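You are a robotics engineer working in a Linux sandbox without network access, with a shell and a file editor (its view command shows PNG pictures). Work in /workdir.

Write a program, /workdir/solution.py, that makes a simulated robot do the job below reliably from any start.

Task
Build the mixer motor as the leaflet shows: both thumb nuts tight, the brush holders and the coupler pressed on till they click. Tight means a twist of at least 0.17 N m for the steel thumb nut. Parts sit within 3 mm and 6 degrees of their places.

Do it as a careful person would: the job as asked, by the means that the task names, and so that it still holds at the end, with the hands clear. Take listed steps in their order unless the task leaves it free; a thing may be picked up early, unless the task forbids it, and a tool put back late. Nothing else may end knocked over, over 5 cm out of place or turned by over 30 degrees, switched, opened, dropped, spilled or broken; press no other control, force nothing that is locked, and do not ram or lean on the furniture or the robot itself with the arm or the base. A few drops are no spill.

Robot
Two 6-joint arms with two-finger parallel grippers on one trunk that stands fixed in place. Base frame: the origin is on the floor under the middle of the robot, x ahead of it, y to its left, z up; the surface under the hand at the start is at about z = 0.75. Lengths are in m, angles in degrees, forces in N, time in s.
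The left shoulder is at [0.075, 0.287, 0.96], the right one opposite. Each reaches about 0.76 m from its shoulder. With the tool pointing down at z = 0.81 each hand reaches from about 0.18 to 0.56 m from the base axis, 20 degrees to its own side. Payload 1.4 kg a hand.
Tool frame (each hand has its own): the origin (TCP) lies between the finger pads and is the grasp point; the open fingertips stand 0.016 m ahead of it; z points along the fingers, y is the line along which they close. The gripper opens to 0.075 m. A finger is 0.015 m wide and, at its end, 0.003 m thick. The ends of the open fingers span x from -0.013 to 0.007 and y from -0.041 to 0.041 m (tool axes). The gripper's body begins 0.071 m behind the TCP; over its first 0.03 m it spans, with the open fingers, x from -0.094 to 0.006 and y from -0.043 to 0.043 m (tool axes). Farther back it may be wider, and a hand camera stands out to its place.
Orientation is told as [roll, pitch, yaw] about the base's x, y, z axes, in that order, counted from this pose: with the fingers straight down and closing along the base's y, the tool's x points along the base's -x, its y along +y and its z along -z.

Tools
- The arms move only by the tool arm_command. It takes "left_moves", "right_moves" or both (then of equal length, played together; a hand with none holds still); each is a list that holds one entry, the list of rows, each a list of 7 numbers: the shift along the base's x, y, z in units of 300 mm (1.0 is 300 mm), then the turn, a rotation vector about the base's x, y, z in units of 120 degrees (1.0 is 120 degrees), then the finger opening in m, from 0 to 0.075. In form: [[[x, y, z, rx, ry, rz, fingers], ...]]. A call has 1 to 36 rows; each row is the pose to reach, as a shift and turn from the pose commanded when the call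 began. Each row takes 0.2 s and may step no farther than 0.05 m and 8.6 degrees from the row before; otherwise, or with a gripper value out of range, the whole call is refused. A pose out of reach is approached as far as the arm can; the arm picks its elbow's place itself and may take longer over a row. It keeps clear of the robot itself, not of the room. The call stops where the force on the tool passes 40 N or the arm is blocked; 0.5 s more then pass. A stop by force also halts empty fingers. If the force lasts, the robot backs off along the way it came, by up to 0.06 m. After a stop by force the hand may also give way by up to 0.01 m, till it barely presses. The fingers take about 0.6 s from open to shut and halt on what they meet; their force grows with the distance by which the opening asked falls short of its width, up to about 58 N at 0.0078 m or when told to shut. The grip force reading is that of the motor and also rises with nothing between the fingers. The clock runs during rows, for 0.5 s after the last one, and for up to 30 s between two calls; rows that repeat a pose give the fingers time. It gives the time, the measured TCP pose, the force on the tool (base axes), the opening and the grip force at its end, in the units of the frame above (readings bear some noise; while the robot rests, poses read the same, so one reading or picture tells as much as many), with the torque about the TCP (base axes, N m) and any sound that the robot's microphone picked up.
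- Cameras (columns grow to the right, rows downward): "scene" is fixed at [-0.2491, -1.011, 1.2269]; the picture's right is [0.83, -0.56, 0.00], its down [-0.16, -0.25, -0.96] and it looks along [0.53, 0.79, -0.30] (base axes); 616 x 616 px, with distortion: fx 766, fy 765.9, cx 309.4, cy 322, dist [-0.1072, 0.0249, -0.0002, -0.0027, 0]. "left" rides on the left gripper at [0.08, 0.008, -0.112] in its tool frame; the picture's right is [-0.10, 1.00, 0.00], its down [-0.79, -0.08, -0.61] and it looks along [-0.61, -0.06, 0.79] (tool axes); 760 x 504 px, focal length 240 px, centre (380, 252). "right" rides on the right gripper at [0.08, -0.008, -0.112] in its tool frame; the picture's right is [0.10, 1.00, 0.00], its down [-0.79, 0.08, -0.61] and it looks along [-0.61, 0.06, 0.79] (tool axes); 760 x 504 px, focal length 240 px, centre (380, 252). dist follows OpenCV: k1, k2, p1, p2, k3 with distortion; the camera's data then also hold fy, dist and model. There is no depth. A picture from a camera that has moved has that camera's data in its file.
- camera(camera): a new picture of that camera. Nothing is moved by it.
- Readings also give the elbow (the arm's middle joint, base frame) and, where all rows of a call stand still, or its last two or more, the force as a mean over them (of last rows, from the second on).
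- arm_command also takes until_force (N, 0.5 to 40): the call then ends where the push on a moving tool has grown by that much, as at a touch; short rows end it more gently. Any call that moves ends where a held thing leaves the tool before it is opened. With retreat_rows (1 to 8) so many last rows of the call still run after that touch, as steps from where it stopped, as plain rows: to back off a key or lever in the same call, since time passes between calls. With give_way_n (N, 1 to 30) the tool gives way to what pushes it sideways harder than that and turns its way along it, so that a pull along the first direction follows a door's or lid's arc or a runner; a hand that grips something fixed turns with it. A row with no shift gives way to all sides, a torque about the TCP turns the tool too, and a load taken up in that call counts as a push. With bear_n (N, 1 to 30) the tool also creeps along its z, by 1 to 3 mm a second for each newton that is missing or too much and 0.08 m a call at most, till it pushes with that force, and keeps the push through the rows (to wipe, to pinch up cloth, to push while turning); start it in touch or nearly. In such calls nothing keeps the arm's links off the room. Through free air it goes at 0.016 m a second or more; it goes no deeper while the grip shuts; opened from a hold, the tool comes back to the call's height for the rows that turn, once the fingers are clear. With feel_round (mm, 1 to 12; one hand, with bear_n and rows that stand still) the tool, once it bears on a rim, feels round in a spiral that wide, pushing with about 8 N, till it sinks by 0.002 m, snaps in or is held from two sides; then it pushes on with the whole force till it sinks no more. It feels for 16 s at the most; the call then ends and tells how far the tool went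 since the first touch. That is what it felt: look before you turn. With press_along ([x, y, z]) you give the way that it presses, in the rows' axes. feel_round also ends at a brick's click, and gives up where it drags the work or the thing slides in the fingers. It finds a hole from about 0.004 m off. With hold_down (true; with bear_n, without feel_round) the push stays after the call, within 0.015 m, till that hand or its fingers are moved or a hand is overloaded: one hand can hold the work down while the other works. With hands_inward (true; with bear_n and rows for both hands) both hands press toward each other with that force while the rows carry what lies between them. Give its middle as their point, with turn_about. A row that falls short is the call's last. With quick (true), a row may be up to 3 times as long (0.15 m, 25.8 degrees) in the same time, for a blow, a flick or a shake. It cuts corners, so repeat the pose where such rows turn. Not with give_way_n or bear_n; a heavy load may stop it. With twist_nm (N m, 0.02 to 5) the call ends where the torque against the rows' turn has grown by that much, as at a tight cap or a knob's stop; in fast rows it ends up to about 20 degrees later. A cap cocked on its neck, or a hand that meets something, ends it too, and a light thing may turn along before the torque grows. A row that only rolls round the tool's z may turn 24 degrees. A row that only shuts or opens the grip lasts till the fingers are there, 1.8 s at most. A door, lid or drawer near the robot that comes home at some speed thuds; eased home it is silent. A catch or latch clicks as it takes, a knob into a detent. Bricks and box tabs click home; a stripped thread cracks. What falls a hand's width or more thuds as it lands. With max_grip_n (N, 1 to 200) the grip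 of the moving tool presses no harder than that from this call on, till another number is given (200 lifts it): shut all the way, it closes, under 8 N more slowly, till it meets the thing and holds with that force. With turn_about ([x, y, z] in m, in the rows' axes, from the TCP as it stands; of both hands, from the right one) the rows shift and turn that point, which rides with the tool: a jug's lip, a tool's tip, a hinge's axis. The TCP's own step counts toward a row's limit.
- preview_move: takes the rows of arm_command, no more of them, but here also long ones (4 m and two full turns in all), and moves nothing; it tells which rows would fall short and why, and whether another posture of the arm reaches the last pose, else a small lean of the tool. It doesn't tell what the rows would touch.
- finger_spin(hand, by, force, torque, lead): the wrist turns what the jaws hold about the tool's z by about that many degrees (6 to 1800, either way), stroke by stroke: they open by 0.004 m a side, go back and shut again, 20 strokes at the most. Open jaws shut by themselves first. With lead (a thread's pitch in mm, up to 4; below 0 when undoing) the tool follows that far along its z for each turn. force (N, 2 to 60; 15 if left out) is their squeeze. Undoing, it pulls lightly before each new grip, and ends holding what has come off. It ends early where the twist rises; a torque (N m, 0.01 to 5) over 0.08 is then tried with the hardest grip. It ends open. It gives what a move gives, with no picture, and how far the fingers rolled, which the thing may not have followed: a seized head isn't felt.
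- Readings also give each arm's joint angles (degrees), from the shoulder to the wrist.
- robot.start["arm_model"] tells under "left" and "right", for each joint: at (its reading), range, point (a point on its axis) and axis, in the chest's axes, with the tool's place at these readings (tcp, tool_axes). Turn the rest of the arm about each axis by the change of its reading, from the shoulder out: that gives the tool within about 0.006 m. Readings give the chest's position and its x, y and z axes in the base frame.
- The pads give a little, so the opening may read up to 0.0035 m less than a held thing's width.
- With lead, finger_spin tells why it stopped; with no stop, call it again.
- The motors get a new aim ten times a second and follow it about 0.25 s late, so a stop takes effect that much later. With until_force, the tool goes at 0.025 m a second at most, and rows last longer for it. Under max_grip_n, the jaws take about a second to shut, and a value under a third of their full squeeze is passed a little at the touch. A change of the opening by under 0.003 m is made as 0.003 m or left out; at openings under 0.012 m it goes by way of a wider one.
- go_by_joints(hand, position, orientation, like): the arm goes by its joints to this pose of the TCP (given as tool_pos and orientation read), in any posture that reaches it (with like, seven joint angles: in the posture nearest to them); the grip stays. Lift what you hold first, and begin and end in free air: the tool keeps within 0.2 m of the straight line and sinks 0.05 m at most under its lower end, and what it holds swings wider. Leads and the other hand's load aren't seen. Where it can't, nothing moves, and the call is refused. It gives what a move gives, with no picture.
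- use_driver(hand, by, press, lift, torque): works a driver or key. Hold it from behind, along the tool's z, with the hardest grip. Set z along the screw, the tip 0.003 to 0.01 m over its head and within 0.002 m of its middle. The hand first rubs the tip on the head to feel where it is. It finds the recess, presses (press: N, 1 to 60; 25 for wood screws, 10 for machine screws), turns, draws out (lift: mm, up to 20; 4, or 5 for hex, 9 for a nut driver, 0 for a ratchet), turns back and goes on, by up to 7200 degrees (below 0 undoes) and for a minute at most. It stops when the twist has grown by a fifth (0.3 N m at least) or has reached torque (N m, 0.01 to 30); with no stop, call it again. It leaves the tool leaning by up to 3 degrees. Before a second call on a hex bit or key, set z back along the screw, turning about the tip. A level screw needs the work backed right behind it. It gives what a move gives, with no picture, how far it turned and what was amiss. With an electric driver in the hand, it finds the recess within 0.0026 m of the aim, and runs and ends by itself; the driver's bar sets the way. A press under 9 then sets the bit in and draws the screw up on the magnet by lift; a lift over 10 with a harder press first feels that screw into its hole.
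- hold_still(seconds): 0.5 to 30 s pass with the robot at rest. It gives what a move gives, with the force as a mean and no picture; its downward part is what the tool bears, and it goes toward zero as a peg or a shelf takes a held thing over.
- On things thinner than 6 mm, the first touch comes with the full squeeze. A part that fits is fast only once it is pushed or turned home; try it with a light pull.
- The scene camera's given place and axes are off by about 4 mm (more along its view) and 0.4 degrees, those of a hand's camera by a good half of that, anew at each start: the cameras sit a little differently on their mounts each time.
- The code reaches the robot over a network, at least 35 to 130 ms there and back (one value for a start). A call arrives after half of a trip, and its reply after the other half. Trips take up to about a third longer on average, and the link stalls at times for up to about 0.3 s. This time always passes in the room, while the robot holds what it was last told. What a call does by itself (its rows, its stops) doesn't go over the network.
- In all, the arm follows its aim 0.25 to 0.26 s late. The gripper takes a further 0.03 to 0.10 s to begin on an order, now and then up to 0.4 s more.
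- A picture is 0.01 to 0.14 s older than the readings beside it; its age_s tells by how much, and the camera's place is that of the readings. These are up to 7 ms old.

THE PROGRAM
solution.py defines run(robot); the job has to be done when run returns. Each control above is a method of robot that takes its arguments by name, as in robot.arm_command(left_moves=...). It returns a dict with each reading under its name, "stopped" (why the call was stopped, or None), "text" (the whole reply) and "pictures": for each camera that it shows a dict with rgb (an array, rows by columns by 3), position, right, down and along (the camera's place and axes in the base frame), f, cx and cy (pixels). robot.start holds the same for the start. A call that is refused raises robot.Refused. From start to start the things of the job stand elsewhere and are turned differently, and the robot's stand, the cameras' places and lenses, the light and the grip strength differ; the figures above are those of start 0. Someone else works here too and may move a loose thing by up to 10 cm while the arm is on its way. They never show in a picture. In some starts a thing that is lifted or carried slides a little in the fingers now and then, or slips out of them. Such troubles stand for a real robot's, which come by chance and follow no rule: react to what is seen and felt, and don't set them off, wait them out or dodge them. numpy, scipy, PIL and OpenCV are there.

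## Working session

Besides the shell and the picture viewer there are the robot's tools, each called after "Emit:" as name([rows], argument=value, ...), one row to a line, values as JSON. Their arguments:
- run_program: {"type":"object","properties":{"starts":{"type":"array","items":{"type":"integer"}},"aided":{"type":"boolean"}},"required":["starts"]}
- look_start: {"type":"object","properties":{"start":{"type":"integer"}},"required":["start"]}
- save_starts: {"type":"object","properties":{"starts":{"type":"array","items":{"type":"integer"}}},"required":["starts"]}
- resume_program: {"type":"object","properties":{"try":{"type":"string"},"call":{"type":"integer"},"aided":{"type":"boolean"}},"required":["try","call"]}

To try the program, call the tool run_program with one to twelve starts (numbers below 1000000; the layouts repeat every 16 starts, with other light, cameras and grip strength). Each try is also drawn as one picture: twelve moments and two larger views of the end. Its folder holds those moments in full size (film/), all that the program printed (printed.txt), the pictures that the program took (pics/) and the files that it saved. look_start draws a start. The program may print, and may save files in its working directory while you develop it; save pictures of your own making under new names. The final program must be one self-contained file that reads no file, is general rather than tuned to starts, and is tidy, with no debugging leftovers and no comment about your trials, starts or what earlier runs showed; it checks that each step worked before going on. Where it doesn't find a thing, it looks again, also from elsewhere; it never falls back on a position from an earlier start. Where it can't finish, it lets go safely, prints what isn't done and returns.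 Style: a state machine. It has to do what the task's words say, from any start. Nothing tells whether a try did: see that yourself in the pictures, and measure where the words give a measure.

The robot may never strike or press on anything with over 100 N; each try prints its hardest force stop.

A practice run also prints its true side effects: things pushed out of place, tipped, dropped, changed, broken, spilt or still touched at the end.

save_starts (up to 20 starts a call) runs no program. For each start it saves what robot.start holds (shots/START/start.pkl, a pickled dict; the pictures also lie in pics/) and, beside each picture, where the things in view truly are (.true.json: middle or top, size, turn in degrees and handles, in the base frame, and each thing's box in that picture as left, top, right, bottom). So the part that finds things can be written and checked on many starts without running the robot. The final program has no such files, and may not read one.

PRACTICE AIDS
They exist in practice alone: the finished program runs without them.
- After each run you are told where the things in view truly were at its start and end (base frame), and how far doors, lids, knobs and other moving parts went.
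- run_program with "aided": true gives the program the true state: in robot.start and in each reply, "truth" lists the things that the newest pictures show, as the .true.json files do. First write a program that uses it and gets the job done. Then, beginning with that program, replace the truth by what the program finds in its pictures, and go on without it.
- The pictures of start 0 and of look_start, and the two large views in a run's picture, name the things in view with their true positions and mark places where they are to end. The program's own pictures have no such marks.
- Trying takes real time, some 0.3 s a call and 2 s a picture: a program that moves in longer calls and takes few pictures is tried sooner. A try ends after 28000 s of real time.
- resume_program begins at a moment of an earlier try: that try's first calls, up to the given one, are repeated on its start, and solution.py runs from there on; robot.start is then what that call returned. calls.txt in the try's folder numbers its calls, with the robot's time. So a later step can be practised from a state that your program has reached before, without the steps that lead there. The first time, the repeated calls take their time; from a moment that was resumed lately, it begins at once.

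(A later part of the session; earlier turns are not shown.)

```bash
cd /workdir && cat src/k_plan.py src/l_steps.py
```

```text
# ---------------------------------------------------------------- choosing grasps

@dataclass(frozen=True)
class Pinch:
    """A way to hold a part, in mm: the point on its axis that is gripped, and how far ahead of the TCP that lies."""
    height: float
    depth: float
    width: float
    turn: float = 0         # 0: the fingers close along the part's y; 90: along its x
    steepest: float = 90    # degrees by which the tool may be pitched against the part's axis
    cost: float = 0
    aside: float = 0        # the point lies this far off the axis, along the part's y
    tip: float = 0          # the part is gripped as it lies when turned by this about its y
    slack: float = 3        # by how much the fingers may be too high or too low


def across(*values, **options):
    """Both pinches that close along the part's x as it lies."""
    return [Pinch(*values, turn=turn, **options) for turn in (90, -90)]


def by_faces(height):
    """The pinches for a wheel that stands on its edge."""
    return across(height / 2, 10, height, tip=90, steepest=24, cost=1)


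PINCHES = {
    FRAME: across(24, 11, 20, steepest=48, aside=SOCKET_Y),
    BEARING: [Pinch(8, 13, 26, slack=1.2), Pinch(6, 12.5, 26, cost=1.5, slack=1.5), *by_faces(10)],
    HOLDER: [Pinch(17, 11, 15.6, turn=90, steepest=32), Pinch(16, 12, 30, cost=1),
             *across(11.5, 11, 23, steepest=44, tip=90), Pinch(15, 13, 30, tip=180, steepest=56, cost=1)],
    BRASS: [Pinch(29, 8, 14, slack=4), Pinch(21, 12, 14, cost=1), Pinch(21, 14.5, 14, cost=2, slack=2)],
    STATOR: [Pinch(17, 4, 56, steepest=44, slack=4)],
    ARMATURE: [Pinch(100, 0, 8, slack=20), Pinch(90, 6, 8, cost=1, slack=20)],
    BLUE: [Pinch(13, 9, 14), Pinch(11, 12, 14, cost=1), Pinch(11, 14.5, 14, cost=2, slack=2)],
    BRIDGE: [Pinch(5, 13, 38, steepest=44, slack=1.5), Pinch(6.5, 13, 38, steepest=44, cost=1, slack=1.5)],
    NUT: [Pinch(9.5, 11, 25, slack=1.5), Pinch(6, 13, 25, tip=180, steepest=56, cost=1, slack=2), *by_faces(14)],
    FAN: [Pinch(11, 10, 54, steepest=44)],
    COUPLER: [Pinch(10, 10, 30), Pinch(8, 10, 30, tip=180, steepest=56, cost=1), *by_faces(18)],
}
PICK_GAP, RELEASE_GAP = 9 * MM, 5 * MM      # between an open finger and the part
REGRASP_COST = 4.0


@dataclass(eq=False)
class Grasp:
    pinch: Pinch
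    pitch: float

    @property
    def width(self):
        return self.pinch.width * MM

    @cached_property
    def tool(self):
        """The tool's pose in the part's axes."""
        pinch = self.pinch
        R = about("y", -pinch.tip) @ tool_axes(pinch.turn, self.pitch)
        return pose(R, ([0, pinch.aside, pinch.height] - R @ [0.5, 0, pinch.depth]) * MM)


@lru_cache(maxsize=None)
def grasps_of(kind):
    pitches = np.r_[either_way(56, 4), -90, -78, -66, 66, 78, 90]
    return [Grasp(pinch, pitch) for pinch in PINCHES[kind] for pitch in pitches if abs(pitch) <= pinch.steepest]


def symmetries(kind, T):
    """The turns that leave the part, lying as at T, as it is."""
    if kind.period:
        yaws = np.arange(0, 360, kind.period)
    elif abs(T[2, 2]) > 0.999:
        yaws = np.arange(0, 360, 15)
    else:
        yaws = angle(T[2, 1], T[2, 0]) + np.array([0, 180])
    turns = pose(about("z", yaws))
    flipped = pose(about("y", 180), 2 * kind.middle)
    return np.vstack([turns, turns @ flipped]) if kind.reversible and abs(T[2, 2]) < 0.9 else turns


def shortfall(value, least, ample):
    """A cost that is 0 from ample on, 2 at least, and endless under that."""
    return np.where(value < least, np.inf, 2 * np.clip((ample - value) / (ample - least), 0, 1) ** 2)


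@lru_cache(maxsize=None)
def bulk_at(opening_mm):
    return Bulk(min(opening_mm * MM, WIDEST))


def reach_cost(arm, tools, rise):
    low, high = (arm.rough_joints(shifted(tools, lift * UP)) for lift in (0, rise))
    return shortfall(np.minimum(joint_room(low), joint_room(high) + 1.5), 5, 16) + 0.1 * (low[..., 5] / 90) ** 2


def likeness(tools, other):
    """Whether tool poses lie within 3 cm and 30 degrees of another."""
    cosine = ((tools[:, :3, :3] * other[:3, :3]).sum((1, 2)) - 1) / 2
    return (length(tools[:, :3, 3] - other[:3, 3]) < 0.03) & (cosine > np.cos(np.radians(30)))


class Placement:
    """One pose of a part, and what each grasp of each hand costs there."""

    step = None     # the leaflet's step whose seat this is

    def __init__(self, thing, world, cloud, rise, finger_gap, least_room):
        self.thing, self.cloud, self.rise, self.finger_gap, self.least_room = thing, cloud, rise, finger_gap, least_room
        self.grasps, tools, bulk = grasps_of(thing.kind), self.tools, bulk_at(40)
        tilt = np.degrees(np.arccos(np.clip(-tools[..., 2, 2], -1, 1)))
        upright = tilt < 60
        tools = tools[upright]
        cost = (((tilt / 28) ** 2 + [grasp.pinch.cost / 2 for grasp in self.grasps])[upright]
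                + shortfall(bulk.height(tools), 0, 1.5 * MM) + shortfall(bulk.height(tools, 0), 3 * MM, 12 * MM))
        cost += sum(REGRASP_COST * likeness(tools, other) for other in world.shunned)
        self.costs = np.full((len(SIDES),) + tilt.shape, np.inf)        # for each hand, symmetry and grasp
        self.costs[:, upright] = [cost + reach_cost(world.arms[hand], tools, rise) for hand in SIDES]
        self.checked = False

    @property
    def tools(self):
        turned = self.thing.pose @ symmetries(self.thing.kind, self.thing.pose)
        return turned[:, None] @ np.array([grasp.tool for grasp in grasps_of(self.thing.kind)])

    @property
    def best(self):
        """The cost of each choice of hand and grasp."""
        return self.costs.min(1).ravel()

    def check(self):
        """Adds the cost of what is in the way."""
        tools = self.tools
        for pinch in PINCHES[self.thing.kind] if not self.checked else ():
            open_ = np.isfinite(self.costs).any(0) & [grasp.pinch == pinch for grasp in self.grasps]
            if open_.any():
                room = np.minimum(*(bulk_at(round(pinch.width + 2 * spare / MM)).clearance(tools[open_], self.cloud)
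                                    for spare in (0, self.finger_gap)))
                self.costs[:, open_] += shortfall(room, self.least_room, self.least_room + 9 * MM)
        self.checked = True
        return self

    def keep(self, choice):
        """Leaves only one hand and grasp, as the part is held so already."""
        hand, grasp = divmod(choice, len(self.grasps))
        self.costs[:], self.costs[hand, :, grasp] = np.inf, self.costs[hand, :, grasp].copy()
        return self

    def tool_for(self, choice, near):
        """The best tool pose for this hand and grasp; of much the same ones, that with the least turn from near."""
        hand, grasp = divmod(choice, len(self.grasps))
        tools, costs = self.tools[:, grasp], self.costs[hand, :, grasp]
        return tools[np.argmin(costs + 0.15 * length(gap(near, tools)[:, 3:]))]


@dataclass
class Move:
    """One carry: from where the thing is to a stop on the bench or to its seat."""
    source: Placement
    target: Placement
    choice: int
    cost: float

    @property
    def hand(self):
        return list(SIDES)[self.choice // len(self.source.grasps)]

    @property
    def grasp(self):
        return self.source.grasps[self.choice % len(self.source.grasps)]


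def plan_move(source, goals, stops=list):
    """The first carry of the cheapest way to one of the goals. stops() gives the places for changing the grasp."""
    stops = lru_cache(stops)
    source.check()
    while True:
        cost, way = cheapest_way(source, goals, [])
        if cost > REGRASP_COST + 1:
            cost, way = cheapest_way(source, goals, stops())
        if not np.isfinite(cost):
            return None
        if all(placement.checked for placement in way):
            return Move(source, way[0], int(np.argmin(source.best + way[0].best)), cost)
        for placement in way:
            placement.check()


def cheapest_way(source, goals, stops):
    """The cost and the placements of the best way to a goal. Each stop is a pair: as put down, and as taken up."""
    at_goal = np.array([goal.best for goal in goals])
    onward, ways = at_goal.min(0), [[goals[i]] for i in at_goal.argmin(0)]      # for a part held by each choice
    if stops:
        put, taken = (np.array([placement.best for placement in column]) for column in zip(*stops))
        for _ in range(4):
            leaving = taken + onward
            arriving = put + REGRASP_COST + leaving.min(1)[:, None]
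            ways = [[*stops[i], *ways[leaving[i].argmin()]] if arriving[i, choice] < onward[choice] else ways[choice]
                    for choice, i in enumerate(arriving.argmin(0))]
            onward = np.minimum(onward, arriving.min(0))
    total = source.best + onward
    return total.min(), ways[total.argmin()]


def on_bench(thing, world, cloud, finger_gap=PICK_GAP, least_room=3 * MM):
    """The hand hovers over its grasp so that it clears the thing, to look at it."""
    return Placement(thing, world, cloud, min(thing.skin[:, 2].max() - BENCH, 0.038) + 0.016, finger_gap, least_room)


def ways_to_take(thing, world):
    """The thing where it lies: with the fingers well open, then for a tight spot."""
    cloud = world.cloud(thing)
    yield on_bench(thing, world, cloud)
    yield on_bench(thing, world, cloud, 4 * MM, 0.5 * MM)


def askew(kind, rest):
    """A rest tipped by five degrees more: let go like that, the thing rights itself."""
    low = [(kind.shape.skin @ about("y", tip)[2]).min() / MM for tip in (rest[0], rest[0] + 5)]
    return rest[0] + 5, rest[1] + low[0] - low[1]


def stops_for(thing, world, reserved=()):
    """Where the thing may be put down, lying as it does or nearer upright. The armature is only laid on its side."""
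    kind, cloud, stops = thing.kind, world.cloud(thing), []
    rests = kind.rests[1:] if kind is ARMATURE else [rest for rest in kind.rests if rest[0] <= thing.rest[0]]
    for spot, rest in product(world.free_spots(thing, reserved), rests):
        def placements(lying, period):
            return [on_bench(Thing(kind, kind.resting(lying, yaw, spot), rest), world, cloud, least_room=5 * MM)
                    for yaw in range(0, period, 30)]

        settled = placements(rest, 360 if rest[0] == 90 else kind.period or 30)
        stops += zip(settled, settled)
        if rest[0] < thing.rest[0]:
            stops += zip(placements(askew(kind, rest), 360), cycle(settled))
    return stops


def plan_aside(source, world, reserved=()):
    """A carry that takes a thing to a free place, away from the reserved spots."""
    goals = [put for put, taken in stops_for(source.thing, world, reserved) if put is taken]
    return plan_move(source, goals) if goals else None


def clear_away(thing, world, reserved):
    return first_of(plan_aside(source, world, reserved) for source in ways_to_take(thing, world))


def first_of(options):
    return next(filter(None, options), None)


# ---------------------------------------------------------------- the leaflet's steps

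@dataclass(eq=False)
class Step:
    kind: Kind
    seat: tuple             # where the part's origin belongs, in mm in the frame's axes
    gates: tuple            # its heights where it has to find a hole or a pin
    release: float = 0      # how far over the seat it may be let go
    bite: float = 4         # how far under the last gate it is known to be in
    finger_gap: float = RELEASE_GAP
    pitch: tuple = (0, np.inf)      # the tool's best pitch, and how much more or less does little harm
    seeks: tuple = (2.0, 2.5, 3.0, 3.5, 2.5, 4.0, 3.0, 4.5)     # the radius circled in each try at a gate

    @property
    def bottom(self):
        return self.seat[2] + self.release

    @property
    def top(self):
        """A height at which the part passes over the motor."""
        return max(self.gates[0], STUD_TOP) + 15

    def pose(self, height=None):
        x, y, z = self.seat
        return pose(position=np.array([x, y, z if height is None else height]) * MM)


SHAFT_TOP = 141
STAGES = [
    [Step(BEARING, (0, 0, 19), (24,), release=2.5, bite=1.3, finger_gap=2.5 * MM, pitch=(-16, 6))],
    [Step(HOLDER, (0, side * SOCKET_Y, 21), (30,), bite=0.8, finger_gap=3 * MM, pitch=(0, 12),
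          seeks=(2.0, 3.0, 4.0, 5.0, 3.5, 5.5, 2.5, 4.5)) for side in (1, -1)],
    [Step(BRASS, (side * STUD_X, 0, 14), (STUD_TOP,)) for side in (1, -1)],
    [Step(STATOR, (0, 0, 45.7), (STUD_TOP - 6.3,))],
    [Step(ARMATURE, (0, 0, 18), (80, 44, 29))],
    [Step(BLUE, (side * STUD_X, 0, 72), (STUD_TOP,)) for side in (1, -1)],
    [Step(BRIDGE, (0, 0, 92), (SHAFT_TOP, STUD_TOP))],
    [Step(NUT, (side * STUD_X, 0, 99.6), (STUD_TOP,), release=3.4, bite=1, pitch=(0, 6)) for side in (1, -1)],
    [Step(BEARING, (0, 0, 100), (SHAFT_TOP, 105), release=2.5, bite=1.3)],
    [Step(FAN, (0, 0, 110), (SHAFT_TOP,))],
    [Step(COUPLER, (0, 0, 129), (SHAFT_TOP,), pitch=(-4, 12))],
]
CLICKING = (HOLDER, COUPLER)
BARE_STEEL = (STATOR, BRIDGE, NUT, FAN)     # their colour does not tell them from the motor


def round_stud(seat, yaws, grasp):
    return seat @ pose(about("z", yaws)) @ grasp.tool


def longest_stroke(arm, seat, grasp, cloud):
    """The angles of the longest clockwise turn that the hand has room for round a nut's seat."""
    yaws = -np.arange(0, 720, 6.0)
    tools = round_stud(seat, yaws, grasp)
    free = joint_room(arm.rough_joints(tools)) > 9
    if free.any():
        free[free] = bulk_at(35).clearance(tools[free], cloud[cloud[:, 2] > BENCH + STUD_TOP * MM]) > 3 * MM
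    return max((part[1:] for part in np.split(yaws, np.flatnonzero(~free))), key=len)


def seat_of(step, world, cloud):
    part = Thing(step.kind, world.motor.pose @ step.pose(step.bottom))
    seat = Placement(part, world, cloud, (step.top - step.bottom) * MM, step.finger_gap, 0.5 * MM)
    seat.step = step
    seat.costs += [((grasp.pitch - step.pitch[0]) / step.pitch[1]) ** 2 for grasp in seat.grasps]
    for (i, hand), (j, grasp) in product(enumerate(SIDES), enumerate(seat.grasps)) if step.kind is NUT else ():
        fit = abs(grasp.pitch) <= 32 and not grasp.pinch.tip
        stroke = longest_stroke(world.arms[hand], world.motor.pose @ step.pose(), grasp, cloud) if fit else []
        seat.costs[i, :, j] += 200 / len(stroke) if len(stroke) > 6 else np.inf
    return seat


def plan_toward(steps, source, world):
    """The next carry on the cheapest way from source to the seat of one of the steps."""
    cloud = world.cloud(source.thing)
    return plan_move(source, [seat_of(step, world, cloud) for step in steps], lambda: stops_for(source.thing, world))


def plan_step(steps, parts, world):
    """The cheapest next carry of one of the parts."""
    for sources in zip(*(ways_to_take(part, world) for part in parts)):
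        moves = [move for move in (plan_toward(steps, source, world) for source in sources) if move]
        if moves:
            return min(moves, key=lambda move: move.cost)
    return None


def plan_room(steps, part, world):
    """A carry that takes away a neighbour which keeps the part from its seat."""
    crowded_spots = np.array([part.middle[:2], world.motor.middle[:2]])
    reserved = np.vstack([ring(radius, 12, spot) for spot in crowded_spots for radius in (0.03, 0.07)])
    distances = {other: (length(crowded_spots - other.middle[:2]) - [0, 0.04]).min()
                 for other in world.things if other is not part and other.kind is not BOARD}
    roomier = copy(world)
    for other in sorted(distances, key=distances.get)[:4]:
        move = clear_away(other, world, [reserved])
        if move:
            roomier.things = [thing for thing in roomier.things if thing is not other]
            if plan_step(steps, [part], roomier):
                return move
    return None


# ---------------------------------------------------------------- bringing the frame within easy reach

PLATE = np.array([65, 45]) * MM
HAULS = steps_grid(either_way(270, 15), either_way(270, 15), [0], [0], [0], [0, -24, 24])


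@dataclass
class Haul:
    """Sliding the frame over the bench by one of its sockets."""
    hand: str
    tool: np.ndarray
    goal: np.ndarray            # the frame's pose after it
    clearing: Move | None       # a carry that has to clear the way before


def stand_cost(frames, world):
    """How awkward it is to build the motor with the frame at each of these poses."""
    roots = np.array([arm_root(hand)[:2] for hand in SIDES])
    studs = carry(frames, np.array([[STUD_X, 0, 0], [-STUD_X, 0, 0]]) * MM)[..., None, :2]
    middles = frames[:, :2, 3]
    reach = length(middles[:, None] - roots)
    cost = excess(length(studs - roots).min(-1).max(-1), 0.44, 0.01) + excess(reach, 0.46, 0.09).sum(-1)
    cost += excess(16, room_for_first_bearing(frames, world), 3)
    for armature in (thing.middle[:2] for thing in world.things if thing.kind is ARMATURE):
        cost += excess(reach[:, np.argmin(length(armature - roots))], 0.46, 0.04)
        cost += excess(0.13, length(middles - armature), 0.02)
    walls = np.vstack([world.clutter, world.guard])[:, :2]
    return cost + excess(0.15, cKDTree(walls).query(middles)[0], 0.025) + excess(0.34, middles[:, 0], 0.025)


def excess(value, limit, unit):
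    return (np.maximum(value - limit, 0) / unit) ** 2


def room_for_first_bearing(frames, world):
    """The joint room of the better hand. The fingers only fit between the sockets, and leaning away from the studs."""
    step = STAGES[0][0]
    grasp = Grasp(PINCHES[step.kind][0], step.pitch[0])
    on_frame = np.array([step.pose(height) @ pose(about("z", [[90], [-90]])) for height in (step.bottom, step.top)])
    tools = frames @ on_frame @ grasp.tool
    return np.max([joint_room(arm.rough_joints(tools)).min(0) for arm in world.arms.values()], (0, 1))


def off_plate(frames, points):
    """For each pose of the frame, how near its plate is to the points."""
    points = np.unique((points * [1, 1, 0] / 0.004).round(), axis=0) * 0.004
    return length(np.maximum(np.abs(carry(inverse(frames), points)[..., :2]) - PLATE, 0)).min(-1)


def worthwhile_hauls(world):
    """The steps of the frame that gain more than they cost, and what each of them gains."""
    frame = world.motor.pose
    corners = carry(nudged(frame, HAULS), at_height(rectangle(*PLATE), 0))[..., :2]
    hauls = HAULS[(world.inland(corners).min(1) > -0.005) & (length(HAULS[:, :3]) < 0.28)]
    cost = stand_cost(nudged(frame, hauls), world) + 3 + hauls[:, 5] ** 2 + 10 * length(hauls[:, :3])
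    gain = stand_cost(frame[None], world) - cost
    return hauls[gain > 0], gain[gain > 0]


def plan_haul(world):
    """The haul that is most worth its while, if any is."""
    hauls, gain = worthwhile_hauls(world)
    if not len(hauls):
        return None
    ways, blocks = np.array([nudged(world.motor.pose, share * hauls) for share in np.linspace(0, 1, 9)]), {}
    for thing in world.things:
        room = np.min([off_plate(frames, thing.skin) for frames in ways], 0)
        blocks[thing] = room < (0.012 if thing.kind is BOARD else 0.02)
        gain[blocks[thing]] -= np.inf if thing.kind in (BOARD, ARMATURE) else 1 + (thing.kind.radius / 0.025) ** 2
    for _ in range(30):
        best = np.argmax(gain)
        if gain[best] <= 0:
            break
        gain[best], way = 0, ways[::2, best]
        blockers = [thing for thing in world.things if blocks[thing][best]]
        hand, tool = haul_grasp(way, world, world.cloud(world.motor, *blockers))
        if hand is None:
            continue
        if not blockers:
            return Haul(hand, tool, way[-1], None)
        swept = carry(way, at_height(spots_in([-PLATE, PLATE], 0.015), 0))[..., :2].reshape(-1, 2)
        largest = max(blockers, key=lambda thing: thing.kind.radius)
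        clearing = clear_away(largest, world, [swept])
        if clearing:
            return Haul(hand, tool, way[-1], clearing)
        gain[blocks[largest]] = 0
    return None


def haul_grasp(way, world, cloud):
    """The hand, and its first tool pose, that best keeps hold of a socket through these poses of the frame."""
    skin = FRAME.shape.skin
    skin = skin[(np.abs(skin[:, 1]) < 15 * MM) | (skin[:, 2] < 13.5 * MM)]
    stands = [Placement(Thing(FRAME, T), world, np.vstack([cloud, carry(T, skin)]), 0.03, RELEASE_GAP, 2 * MM).check()
              for T in way]
    costs = sum(stand.costs for stand in stands)
    hand, *grasp = np.unravel_index(np.argmin(costs), costs.shape)
    return list(SIDES)[hand] if np.isfinite(costs.min()) else None, stands[0].tools[tuple(grasp)]


# ---------------------------------------------------------------- places to look from

# x, y (to the hand's own side), yaw, pitch and lean of the tool for a look round the whole bench
SURVEY = [(0.30, 0.34, 0, 0, 0), (0.45, 0.36, 0, 25, 0), (0.42, 0.44, -75, 5, 0), (0.36, 0.26, 0, 5, 25),
          (0.43, 0.26, -85, 0, 0), (0.45, 0.20, 0, 25, 0), (0.41, 0.08, -95, 5, 10), (0.43, 0.03, -10, 25, 0),
          (0.30, 0.08, -20, 0, 0), (0.38, 0.13, 55, 5, -10), (0.43, 0.30, 75, 0, -10), (0.36, 0.30, 10, 10, -25)]
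# outward and sideways shift, yaw and pitch of the tool for a look round one place
CLOSE_UP = [(-0.09, 0, 0, 0), (-0.02, 0.09, -50, 0), (0.04, 0.04, 30, 15), (0.04, -0.04, -30, 15),
            (-0.02, -0.09, 50, 0)]


def survey_pose(hand, x, y, yaw, pitch, lean, height):
    side = SIDES[hand]
    return pose(tool_axes(side * yaw, pitch, side * lean), [x, side * y, height])


def parking(hand):
    return survey_pose(hand, 0.24, 0.45, 30, 0, 0, 1.0)


def lifted(arm, T, height):
    return arm.tool_at(raised(arm.hand, arm.joints_for(T), height))


def close_ups(arms, place, height):
    """The hand of the nearest arm, with tool poses that show the place from several sides."""
    arm = min(arms, key=lambda arm: length(place - arm_root(arm.hand)))
    bearing = angle(*(place - arm_root(arm.hand))[1::-1])
    for out, aside, yaw, pitch in CLOSE_UP:
        position = at_height(place[:2], height) + about("z", bearing) @ [out, aside, 0]
        yield arm.hand, lifted(arm, pose(tool_axes(bearing + yaw, pitch), position), height)
```

```bash
cd /workdir && cat src/m_job.py
```

```text
# ---------------------------------------------------------------- the job

IN_HAND = np.array([0.7, 0.4, 0.9, 0.3, 1.5, 0.3])      # how far a held part may have shifted, in the tool's axes
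ON_MOTOR = np.array([0.7, 0.7, 3, 1.5, 1.5, 3])
SLIDES = steps_grid([0], [-0.7, 0, 0.7], either_way(7.5, 0.75) + 3, [0], either_way(24, 3), [0])
PUSHES = (9, 15, 21, 27, 33)                            # N
TIGHT = 0.31            # N m as read, well over 0.17 N m and the wrist's own friction
THREAD = 1              # mm a turn
PATIENCE = 12           # setbacks at one step before giving up
TROUBLES = (Setback, ValueError, IndexError)            # the last two: a fit or a plan had nothing to work on


class State(Enum):
    SURVEY = auto()
    FIND = auto()
    PLAN = auto()
    HAUL = auto()
    PICK = auto()
    BRING = auto()
    SET_DOWN = auto()
    INSERT = auto()
    TIGHTEN = auto()
    RELEASE = auto()
    CHECK = auto()
    REGRIP = auto()
    RECOVER = auto()
    FINISH = auto()
    END = auto()


class Job:
    """The state machine: each state is a method that returns the next state."""

    def __init__(self, robot):
        self.robot = robot
        self.calibrations = {name: Calibration(name) for name in SIDES}
        self.hands = {name: Hand(robot, name, self.calibrations) for name in SIDES}
        self.hand = self.hands["left"]      # the one that is not parked
        self.world = self.hauling = self.move = None
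        self.goal = None                    # the tool pose that the hand is making for
        self.spin = self.stroke = None      # how the part is turned on its seat; for a nut, the angles of a stroke
        self.offset = None                  # how far from its seat the part was seen
        self.placed = False                 # the part is on the motor, but not yet seen to be home
        self.lost = False                   # it was neither seen nor felt there, so it may have fallen off
        self.tight = False                  # the nut in work has been seen to bear the twist
        self.doubt = None                   # a place where things may not be as they are thought to be
        self.stages = [list(stage) for stage in STAGES]
        self.setbacks = self.plans = self.hauls = 0
        self.state = State.SURVEY

    @property
    def step(self):
        return self.move.target.step

    @property
    def seated(self):
        """The part in work as it will sit on the motor."""
        return Thing(self.step.kind, self.world.motor.pose @ self.step.pose() @ self.spin)

    @property
    def least_match(self):
        """The more often things have gone wrong, the fainter the likeness that is followed up."""
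        return max(FOUND - 0.02 * self.setbacks, FAINT)

    def advance(self):
        try:
            self.state = getattr(self, self.state.name.lower())()
        except (*TROUBLES, self.robot.Refused) as trouble:
            print(f"Setback in {self.state.name}: {trouble}")
            self.setbacks += 1
            self.state = State.RECOVER if self.setbacks <= PATIENCE else State.FINISH

    # ------------------------------------------------------------ getting about

    def travel(self, goal):
        hand, arm = self.hand, self.hand.calibration
        bulk = Bulk(max(hand.width, hand.opening), hand.load)
        hand.follow(route(arm, hand.joints, arm.joints_for(goal), self.world.cloud(), bulk))

    def use(self, name):
        if self.hand.name != name:
            self.travel(parking(self.hand.name))
        self.hand = self.hands[name]
        return self.hand

    def top_near(self, place):
        """The height of the highest thing round a place."""
        cloud = np.vstack([thing.skin for thing in self.world.everything()])
        return cloud[length(cloud[:, :2] - place[:2]) < 0.07, 2].max(initial=BENCH + 0.03)

    def back_off(self):
        """Straight up, till the hand and its load are over what stands around. Tells whether they came free."""
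        hand, start = self.hand, self.hand.tool
        rise = self.top_near(start[:3, 3]) + 0.015 - BENCH - Bulk(hand.width, hand.load).height(start)
        if rise > 0:
            hand.work_to(shifted(start, 0.022 * UP), pace=0.008)
            if hand.load and gap(start, hand.tool)[2] < 0.01:
                hand.work_to(start, pace=0.008)
                return False
            hand.work_to(shifted(start, max(rise, 0.022) * UP), pace=0.012)
        return True

    # ------------------------------------------------------------ looking

    def look_round(self, place=None):
        """Views of a place from several sides, or of the whole bench. A hand that holds a part takes them all."""
        load = self.hand.load
        arms = [self.hand.calibration] if load else list(self.calibrations.values())
        height = 0.9 + 0.003 * self.setbacks
        hang = max(load.skin[:, 2].max() - 0.016, 0) if load else 0
        if place is None:
            viewpoints = [(arm.hand, lifted(arm, survey_pose(arm.hand, *spot, height + 0.02), height + hang))
                          for arm in arms for spot in SURVEY]
        else:
            viewpoints = close_ups(arms, place, max(height, self.top_near(place) + 0.035) + hang)
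        views = []
        for name, T in viewpoints:
            if Bulk(self.hands[name].width, load).clearance(T[None], self.world.cloud())[0] > 0.015:
                self.use(name)
                self.travel(T)
                views.append(self.hand.look())
        return views

    def see_load(self, view):
        """Corrects how the part sits in the fingers, also after it has slid."""
        hand, others, axes = self.hand, self.world.everything(), view.tool[:3, :3]
        if not hand.grips:
            raise Setback(f"the {hand.load.kind.name} has left the fingers")
        kind, last, gripped = hand.load.kind, view.tool @ hand.load.pose, view.tool @ hand.gripped
        seen, fits = sightings(Thing(kind, last), [view], others), []
        slid = best_of(view.tool @ nudged(np.eye(4), SLIDES) @ hand.gripped, seen) if seen else last
        for start, expected, handicap in ((last, gripped, 0), (slid, gripped, 0.05), (slid, slid, 0.3)):
            held = Thing(kind, start)
            match = refine(held, sightings(held, [view], others), IN_HAND, expected=expected, axes=axes)
            fits.append((match - handicap, held.pose, expected))
        match, *poses = max(fits, key=lambda fit: fit[0])
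        hand.load.pose, hand.gripped = inverse(view.tool) @ poses
        return match

    def see_motor(self, view):
        motor, part = self.world.motor, [self.hand.held] if self.hand.load else [self.seated] if self.placed else []
        match = see_again(motor, view, self.world.things + part, (4, 16), self.least_match)
        if not match:
            self.doubt = motor.middle
            raise Setback("the motor is not where it was")
        return match

    def see_work(self):
        view = self.hand.look()
        self.see_load(view)
        self.see_motor(view)

    def see_placed(self, views):
        """Looks for the part on its way down to the seat. Tells how well it shows there."""
        step, motor, others, part = self.step, self.world.motor, self.world.everything(), self.seated
        seat, rises = part.pose, np.arange(-1, step.gates[0] - step.seat[2] + 2)
        seen = sightings(part, views, others)
        if not seen:
            return 0.0
        part.pose = best_of(shifted(seat, rises[:, None] * MM * UP), seen)
        match = refine(part, sightings(part, views, others), ON_MOTOR)
        self.offset = gap(seat, part.pose)[:3] @ motor.pose[:3, :3]
        colour = 0.5 if step.kind in BARE_STEEL else colour_fit(part, views, others, 2.5 * MM)
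        return match * (0.4 + 0.6 * colour)

    # ------------------------------------------------------------ finding and planning

    def survey(self):
        for hand in self.hands.values():
            if hand.read[2, 3] < 0.95:
                hand.glide(shifted(hand.tool, (0.96 - hand.read[2, 3]) * UP), 0.03)
            hand.opening = 0.03
            hand.follow([joints_for(hand.name, parking(hand.name))])
        views = []
        for name, hand in self.hands.items():
            for spot in SURVEY:
                hand.follow([joints_for(name, survey_pose(name, *spot, 0.93 + 0.003 * self.setbacks))], 0.045)
                views.append(hand.look())
            hand.follow([joints_for(name, parking(name))])
        spots, equations = calibrate_by_spots(views, self.calibrations)
        things = search(lacking([]), views, [])
        if not any(thing.kind is FRAME for thing in things):
            raise Setback("the frame is not in sight")
        calibrate_by_things(views, self.calibrations, things, equations)
        things += search(lacking([thing.kind for thing in things]), views, things, any_rest=True)
        self.world = World(things, spots, self.calibrations)
        return State.FIND if self.world.missing() else State.PLAN

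    def find(self):
        """Looks round the doubtful place, then over the whole bench if something is still missing."""
        world, busy = self.world, self.placed and not self.lost or self.hand.load
        in_work = [self.move.source.thing.kind] if busy else []
        views = [] if self.doubt is None else self.look_round(self.doubt)
        if views:
            world.update(views, bounds(self.doubt[None], 0.15), in_work, FOUND)
        self.doubt = None
        if set(world.missing(in_work)) - {BOARD} or self.setbacks % 4 == 3:
            views = self.look_round()
            if views:
                world.update(views, WORK_AREA, in_work, self.least_match)
        if self.lost:
            self.placed, self.lost = self.step.kind in world.missing(), False
        return State.CHECK if self.placed else State.PLAN

    def plan(self):
        self.plans, self.goal = self.plans + 1, None
        if not self.stages or self.plans > 2 * PATIENCE:
            return State.FINISH
        world, steps = self.world, self.stages[0]
        if self.hand.load:
            wanted = self.hand.load.kind is steps[0].kind and not self.hauling
            source = self.move.source.keep(self.move.choice)
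            self.move = wanted and plan_toward(steps, source, world) or self.plan_letting_go()
            return State.BRING
        parts = [thing for thing in world.things if thing.kind is steps[0].kind]
        if not parts:
            raise Setback(f"no {steps[0].kind.name} is in sight")
        self.hauling = plan_haul(world) if not world.fitted and self.hauls < 3 else None
        if self.hauling and not self.hauling.clearing:
            return State.HAUL
        move = self.hauling.clearing if self.hauling else plan_step(steps, parts, world)
        if not move and world.drop_guard(parts[0]):
            return State.PLAN
        self.move = move or first_of(plan_room(steps, part, world) for part in parts)
        if not self.move:
            self.doubt = parts[0].middle
            raise Setback(f"no grasp brings the {steps[0].kind.name} to its place")
        return State.PICK

    def plan_letting_go(self):
        """A carry of the held part to a free place, else back to where it was taken."""
        source = self.move.source.keep(self.move.choice)
        return plan_aside(source, self.world) or replace(self.move, target=source)

    # ------------------------------------------------------------ work on the bench

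    def haul(self):
        """Slides the frame over the bench by one of its sockets."""
        hauling, motor, hand = self.hauling, self.world.motor, self.use(self.hauling.hand)
        on_frame, width = inverse(motor.pose) @ hauling.tool, PINCHES[FRAME][0].width * MM
        self.hauls, self.goal = self.hauls + 1, hauling.tool
        self.travel(lifted(hand.calibration, hauling.tool, BENCH + 0.135))
        self.see_motor(hand.look())
        hand.set_fingers(width + 2 * RELEASE_GAP)
        self.travel(shifted(motor.pose @ on_frame, 0.025 * UP))
        self.see_motor(hand.look())
        hand.arrive(shifted(motor.pose @ on_frame, 0.019 * UP), 1.5 * MM)
        hand.arrive(motor.pose @ on_frame)
        hand.grip(width)
        try:
            hand.drag(hauling.goal @ on_frame)
        finally:
            motor.pose = Thing(FRAME, hand.tool @ inverse(on_frame)).settled
            hand.open_round(width, RELEASE_GAP)
        hand.glide(shifted(hand.tool, 0.03 * UP))
        self.see_motor(hand.look())
        self.back_off()
        return State.PLAN

    def pick(self):
        hand, source, things = self.use(self.move.hand), self.move.source, self.world.things
        thing, self.goal = source.thing, source.tool_for(self.move.choice, hand.tool)
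        on_thing, self.doubt = inverse(thing.pose) @ self.goal, thing.middle
        self.travel(shifted(self.goal, source.rise * UP))
        if not see_again(thing, hand.look(), self.world.everything(thing), (3, 8), self.least_match):
            things.remove(thing)
            raise Setback(f"the {thing.kind.name} is not where it was")
        self.take(thing.pose @ on_thing, source.rise, source.finger_gap)
        things.remove(thing)
        self.doubt, self.tight, hand.clicked = None, False, False
        hand.glide(shifted(thing.pose @ on_thing, source.rise * UP))
        return State.BRING

    def take(self, tool, rise, finger_gap):
        """Comes down on the part and grips it. A hold that is too high or too low is taken anew."""
        hand, grasp = self.hand, self.move.grasp
        opening = hand.opening = min(grasp.width + 2 * finger_gap, WIDEST)
        hand.arrive(shifted(tool, (rise - 0.008) * UP), 2 * MM, 2)
        hand.glide(shifted(tool, 0.004 * UP), 0.01)
        for attempt in range(3):
            if attempt:
                hand.set_fingers(opening)
            hand.arrive(tool)
            hand.grip(grasp.width)
            if abs(gap(hand.tool, tool)[2]) < grasp.pinch.slack * MM:
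                break
        miss = gap(np.eye(4), inverse(hand.tool) @ tool) * [1, 0, 1, 0, 1, 0]       # the pads set the rest right
        hand.gripped = nudged(np.eye(4), miss) @ inverse(grasp.tool)
        hand.load = Thing(self.move.source.thing.kind, hand.gripped)

    def bring(self):
        """Carries the part to over its seat, or over a place on the bench."""
        hand, move, step, motor = self.hand, self.move, self.step, self.world.motor
        self.goal = move.target.tool_for(move.choice, hand.tool)
        place = self.goal @ inverse(move.grasp.tool)
        if not step:
            self.travel(shifted(place @ inverse(hand.load.pose), move.target.rise * UP))
            return State.SET_DOWN
        self.spin = pose((inverse(motor.pose) @ place)[:3, :3])
        if step.kind is NUT:
            self.stroke = longest_stroke(hand.calibration, motor.pose @ step.pose(), move.grasp, move.target.cloud)
            self.spin = pose(about("z", self.stroke[0]))
        self.travel(self.tool_at(step.top))
        return State.INSERT

    def set_down(self):
        hand, target, grasp = self.hand, self.move.target, self.move.grasp
        self.see_load(hand.look())
        tool = self.goal @ inverse(grasp.tool) @ inverse(hand.load.pose)
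        for height in (target.rise - 0.012, 0.012, 0.004, 0.0, -0.0015):
            hand.glide(shifted(tool, height * UP))
        thing = replace(target.thing, pose=target.thing.settled)
        hand.load, self.doubt = None, thing.middle
        hand.open_round(grasp.width, target.finger_gap)
        hand.glide(shifted(tool, target.rise * UP))
        self.goal = None
        if not see_again(thing, hand.look(), self.world.everything(), (4, 9), self.least_match):
            raise Setback(f"the {thing.kind.name} is not where it was put")
        self.world.things.append(thing)
        self.doubt = None
        return State.PLAN

    # ------------------------------------------------------------ work on the motor

    def tool_at(self, height):
        """The tool's pose with the held part at this height over its seat's place."""
        return self.world.motor.pose @ self.step.pose(height) @ self.spin @ inverse(self.hand.load.pose)

    def height(self):
        return (inverse(self.world.motor.pose) @ self.hand.held.pose)[2, 3] / MM

    def off_axis(self):
        """The shift that would bring the held part over its seat."""
        return gap(self.hand.tool, self.tool_at(self.height()))[:3] * [1, 1, 0]

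    def insert(self):
        hand, step = self.hand, self.step
        self.see_work()
        for gate in step.gates:
            self.pass_gate(gate)
        if step.kind is NUT:
            return State.TIGHTEN
        for radius in () if step.kind in CLICKING else (0, 2, 3):
            if self.height() > step.bottom + 1 + radius / 2:
                hand.work_to(self.tool_at(step.bottom - 2 - 2 * radius), radius * MM, 5 * MM, 1 + 2 * radius)
                self.see_work()
        return State.RELEASE

    def is_past(self, gate, attempt):
        """Whether the part has found its way at a gate. The more tries have failed, the less its height is trusted."""
        depth, bite = gate - self.height(), self.step.bite if gate == self.step.gates[-1] else 4
        return depth > 4 or depth > bite - 0.4 * attempt and length(self.off_axis()) < 1.6 * MM

    def pass_gate(self, gate):
        """Lowers the part in small circles till it finds its way; each try allows for the drift of the last."""
        hand, step, drift = self.hand, self.step, np.zeros(3)
        for attempt, radius in enumerate(step.seeks):
            if attempt or not self.is_past(gate, 0):
                if self.height() > step.gates[0] + 8:
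                    hand.arrive(self.tool_at(gate + 7), 1.5 * MM)
                else:
                    hand.work_to(self.tool_at(gate + 5), pace=5 * MM)
                self.see_work()
                hand.work_to(shifted(self.tool_at(max(gate - 8, step.bottom - 4)), drift), radius * MM, linger=5)
                self.see_work()
            drift = np.clip(drift + 0.7 * self.off_axis(), -5 * MM, 5 * MM)
            if self.is_past(gate, attempt) and (step.kind not in CLICKING or self.press(attempt)):
                return
        raise Setback(f"the {step.kind.name} does not go in")

    def press(self, attempt):
        """Pushes ever harder on the held part, unless it stands on a rim. Tells whether it clicked."""
        hand, seat = self.hand, self.step.seat[2]
        hand.work_to(self.tool_at(seat - 6), 2 * MM, 2 * MM, 2)
        for force in PUSHES:
            if hand.clicked or not hand.push(self.tool_at(seat), hand.load.pose[:3, 3], force):
                break
            if self.height() > seat + 4.6 + 0.5 * attempt:
                break
        hand.work_to(self.tool_at(self.height() - 3), pace=6 * MM)
        self.placed = hand.clicked
        self.see_work()
        return hand.clicked

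    def tighten(self):
        """Spins the nut down stroke by stroke; once the twist has risen, goes on in steps and reads it."""
        hand, step, yaws, grasp = self.hand, self.step, self.stroke, self.move.grasp
        start, press = self.height(), 4 * MM * (yaws[1:] > yaws[-3])
        self.placed, snug = True, False

        def wind(poses, rises=0.0, **options):
            return hand.send(shifted(hand.as_read(poses), np.multiply.outer(rises + hand.lag[2], UP)), **options)

        for turns in np.arange(0, 11, (yaws[0] - yaws[-1]) / 360):
            height = max(start - THREAD * turns, step.seat[2] + 2)
            tools = round_stud(self.world.motor.pose @ step.pose(height), yaws, grasp)
            if snug:
                twists = [0]
                for tool in tools[1:12]:
                    if np.mean(twists[-2:]) <= TIGHT:
                        wind(np.array([tool] * 4))
                        twists.append(hand.twist)
                self.tight = np.mean(twists[-2:]) > TIGHT or np.mean(twists[-4:]) > 0.85 * TIGHT      # or the pads slip
                if self.tight:
                    return State.RELEASE
                snug = np.mean(twists[-4:]) > 0.5 * TIGHT
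            else:
                snug = not wind(tools[1:], -press, twist_nm=0.2)
            hand.open_round(grasp.width, RELEASE_GAP)
            wind(tools[np.argmin(length(gap(hand.tool, tools)[:, 3:]))::-1])
            miss = gap(hand.tool, tools[0])
            hand.lag[2] = np.clip(hand.lag[2] + 0.5 * miss[2], -8 * MM, 8 * MM)
            if length(miss[:2]) > 4.5 * MM:       # a finger has caught on the bridge
                wind(tools[[0, 0, 0, 0]], np.array([12, 12, 6, 0]) * MM)
            hand.grip(grasp.width)
        raise Setback("the nut does not tighten")

    def release(self):
        hand = self.hand
        hand.load, self.placed = None, True
        hand.open_round(self.move.grasp.width, self.step.finger_gap)
        hand.glide(shifted(hand.tool, min(self.move.target.rise, 0.05) * UP))
        view = hand.look()
        self.see_motor(view)
        seen = self.see_placed([view]) > FOUND
        return self.tick_off() if self.is_home(seen) else State.CHECK

    def check(self):
        """Looks at the part from several sides."""
        world = self.world
        views = self.look_round(world.motor.middle)
        relocate(world.motor, views, world.things + [self.seated], 3)
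        seen = self.see_placed(views) > self.least_match
        if self.is_home(seen):
            return self.tick_off()
        if not seen:
            self.lost, self.doubt = True, world.motor.middle
            raise Setback(f"the {self.step.kind.name} does not show on the motor")
        self.setbacks += 1
        return State.REGRIP if self.setbacks <= PATIENCE else State.FINISH

    def is_home(self, seen):
        if self.step.kind in CLICKING:
            return self.hands[self.move.hand].clicked
        return seen and self.offset[2] < 3.2 * MM and (self.tight or self.step.kind is not NUT)

    def tick_off(self):
        self.world.add_fitted(Thing(self.step.kind, self.step.pose()))
        self.world.shunned.clear()
        self.stages[0].remove(self.step)
        self.stages = [stage for stage in self.stages if stage]
        self.setbacks, self.plans, self.placed = 0, 0, False
        return State.PLAN

    def regrip(self):
        """Takes hold again of a part that is on the motor, but not home."""
        hand, step, motor = self.use(self.move.hand), self.step, self.world.motor
        on_motor = shifted(step.pose() @ self.spin, self.offset) @ self.move.grasp.tool
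        rise = max((step.top - step.seat[2]) * MM - self.offset[2], 0.02)
        self.travel(shifted(motor.pose @ on_motor, rise * UP))
        self.see_motor(hand.look())
        self.lost = True
        self.take(motor.pose @ on_motor, rise, step.finger_gap)
        self.placed, self.lost, self.tight = step.kind is NUT, False, False
        return State.INSERT

    # ------------------------------------------------------------ after a setback, and at the end

    def recover(self):
        hand = self.hand
        if self.world is None:
            return State.SURVEY
        if hand.load and self.placed:
            return State.RELEASE
        over_seat = bool(hand.load and self.step and self.spin is not None and length(self.off_axis()) < 0.015)
        if hand.load and not hand.grips:
            self.placed, self.doubt = over_seat, None if over_seat else hand.held.middle
            hand.load = None
        elif self.goal is not None:
            self.world.shunned.append(self.goal)
        self.goal = None
        return State.RELEASE if not self.back_off() and over_seat else State.FIND

    def let_go(self):
        if self.hand.load and self.placed:
            self.release()
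        elif self.hand.load and self.hand.grips:
            self.back_off()
            self.move = self.plan_letting_go()
            self.bring()
            self.set_down()

    def park(self):
        self.back_off()
        self.travel(parking(self.hand.name))

    def finish(self):
        for action in (self.let_go, self.park) if self.world else ():
            try:
                action()
            except (*TROUBLES, self.robot.Refused) as trouble:
                print(f"Setback in FINISH: {trouble}")
        left = [step.kind.name for stage in self.stages for step in stage]
        print("Not done: " + ", ".join(left) if left else "The motor is built.")
        return State.END


def run(robot):
    job = Job(robot)
    while job.state is not State.END:
        job.advance()
```

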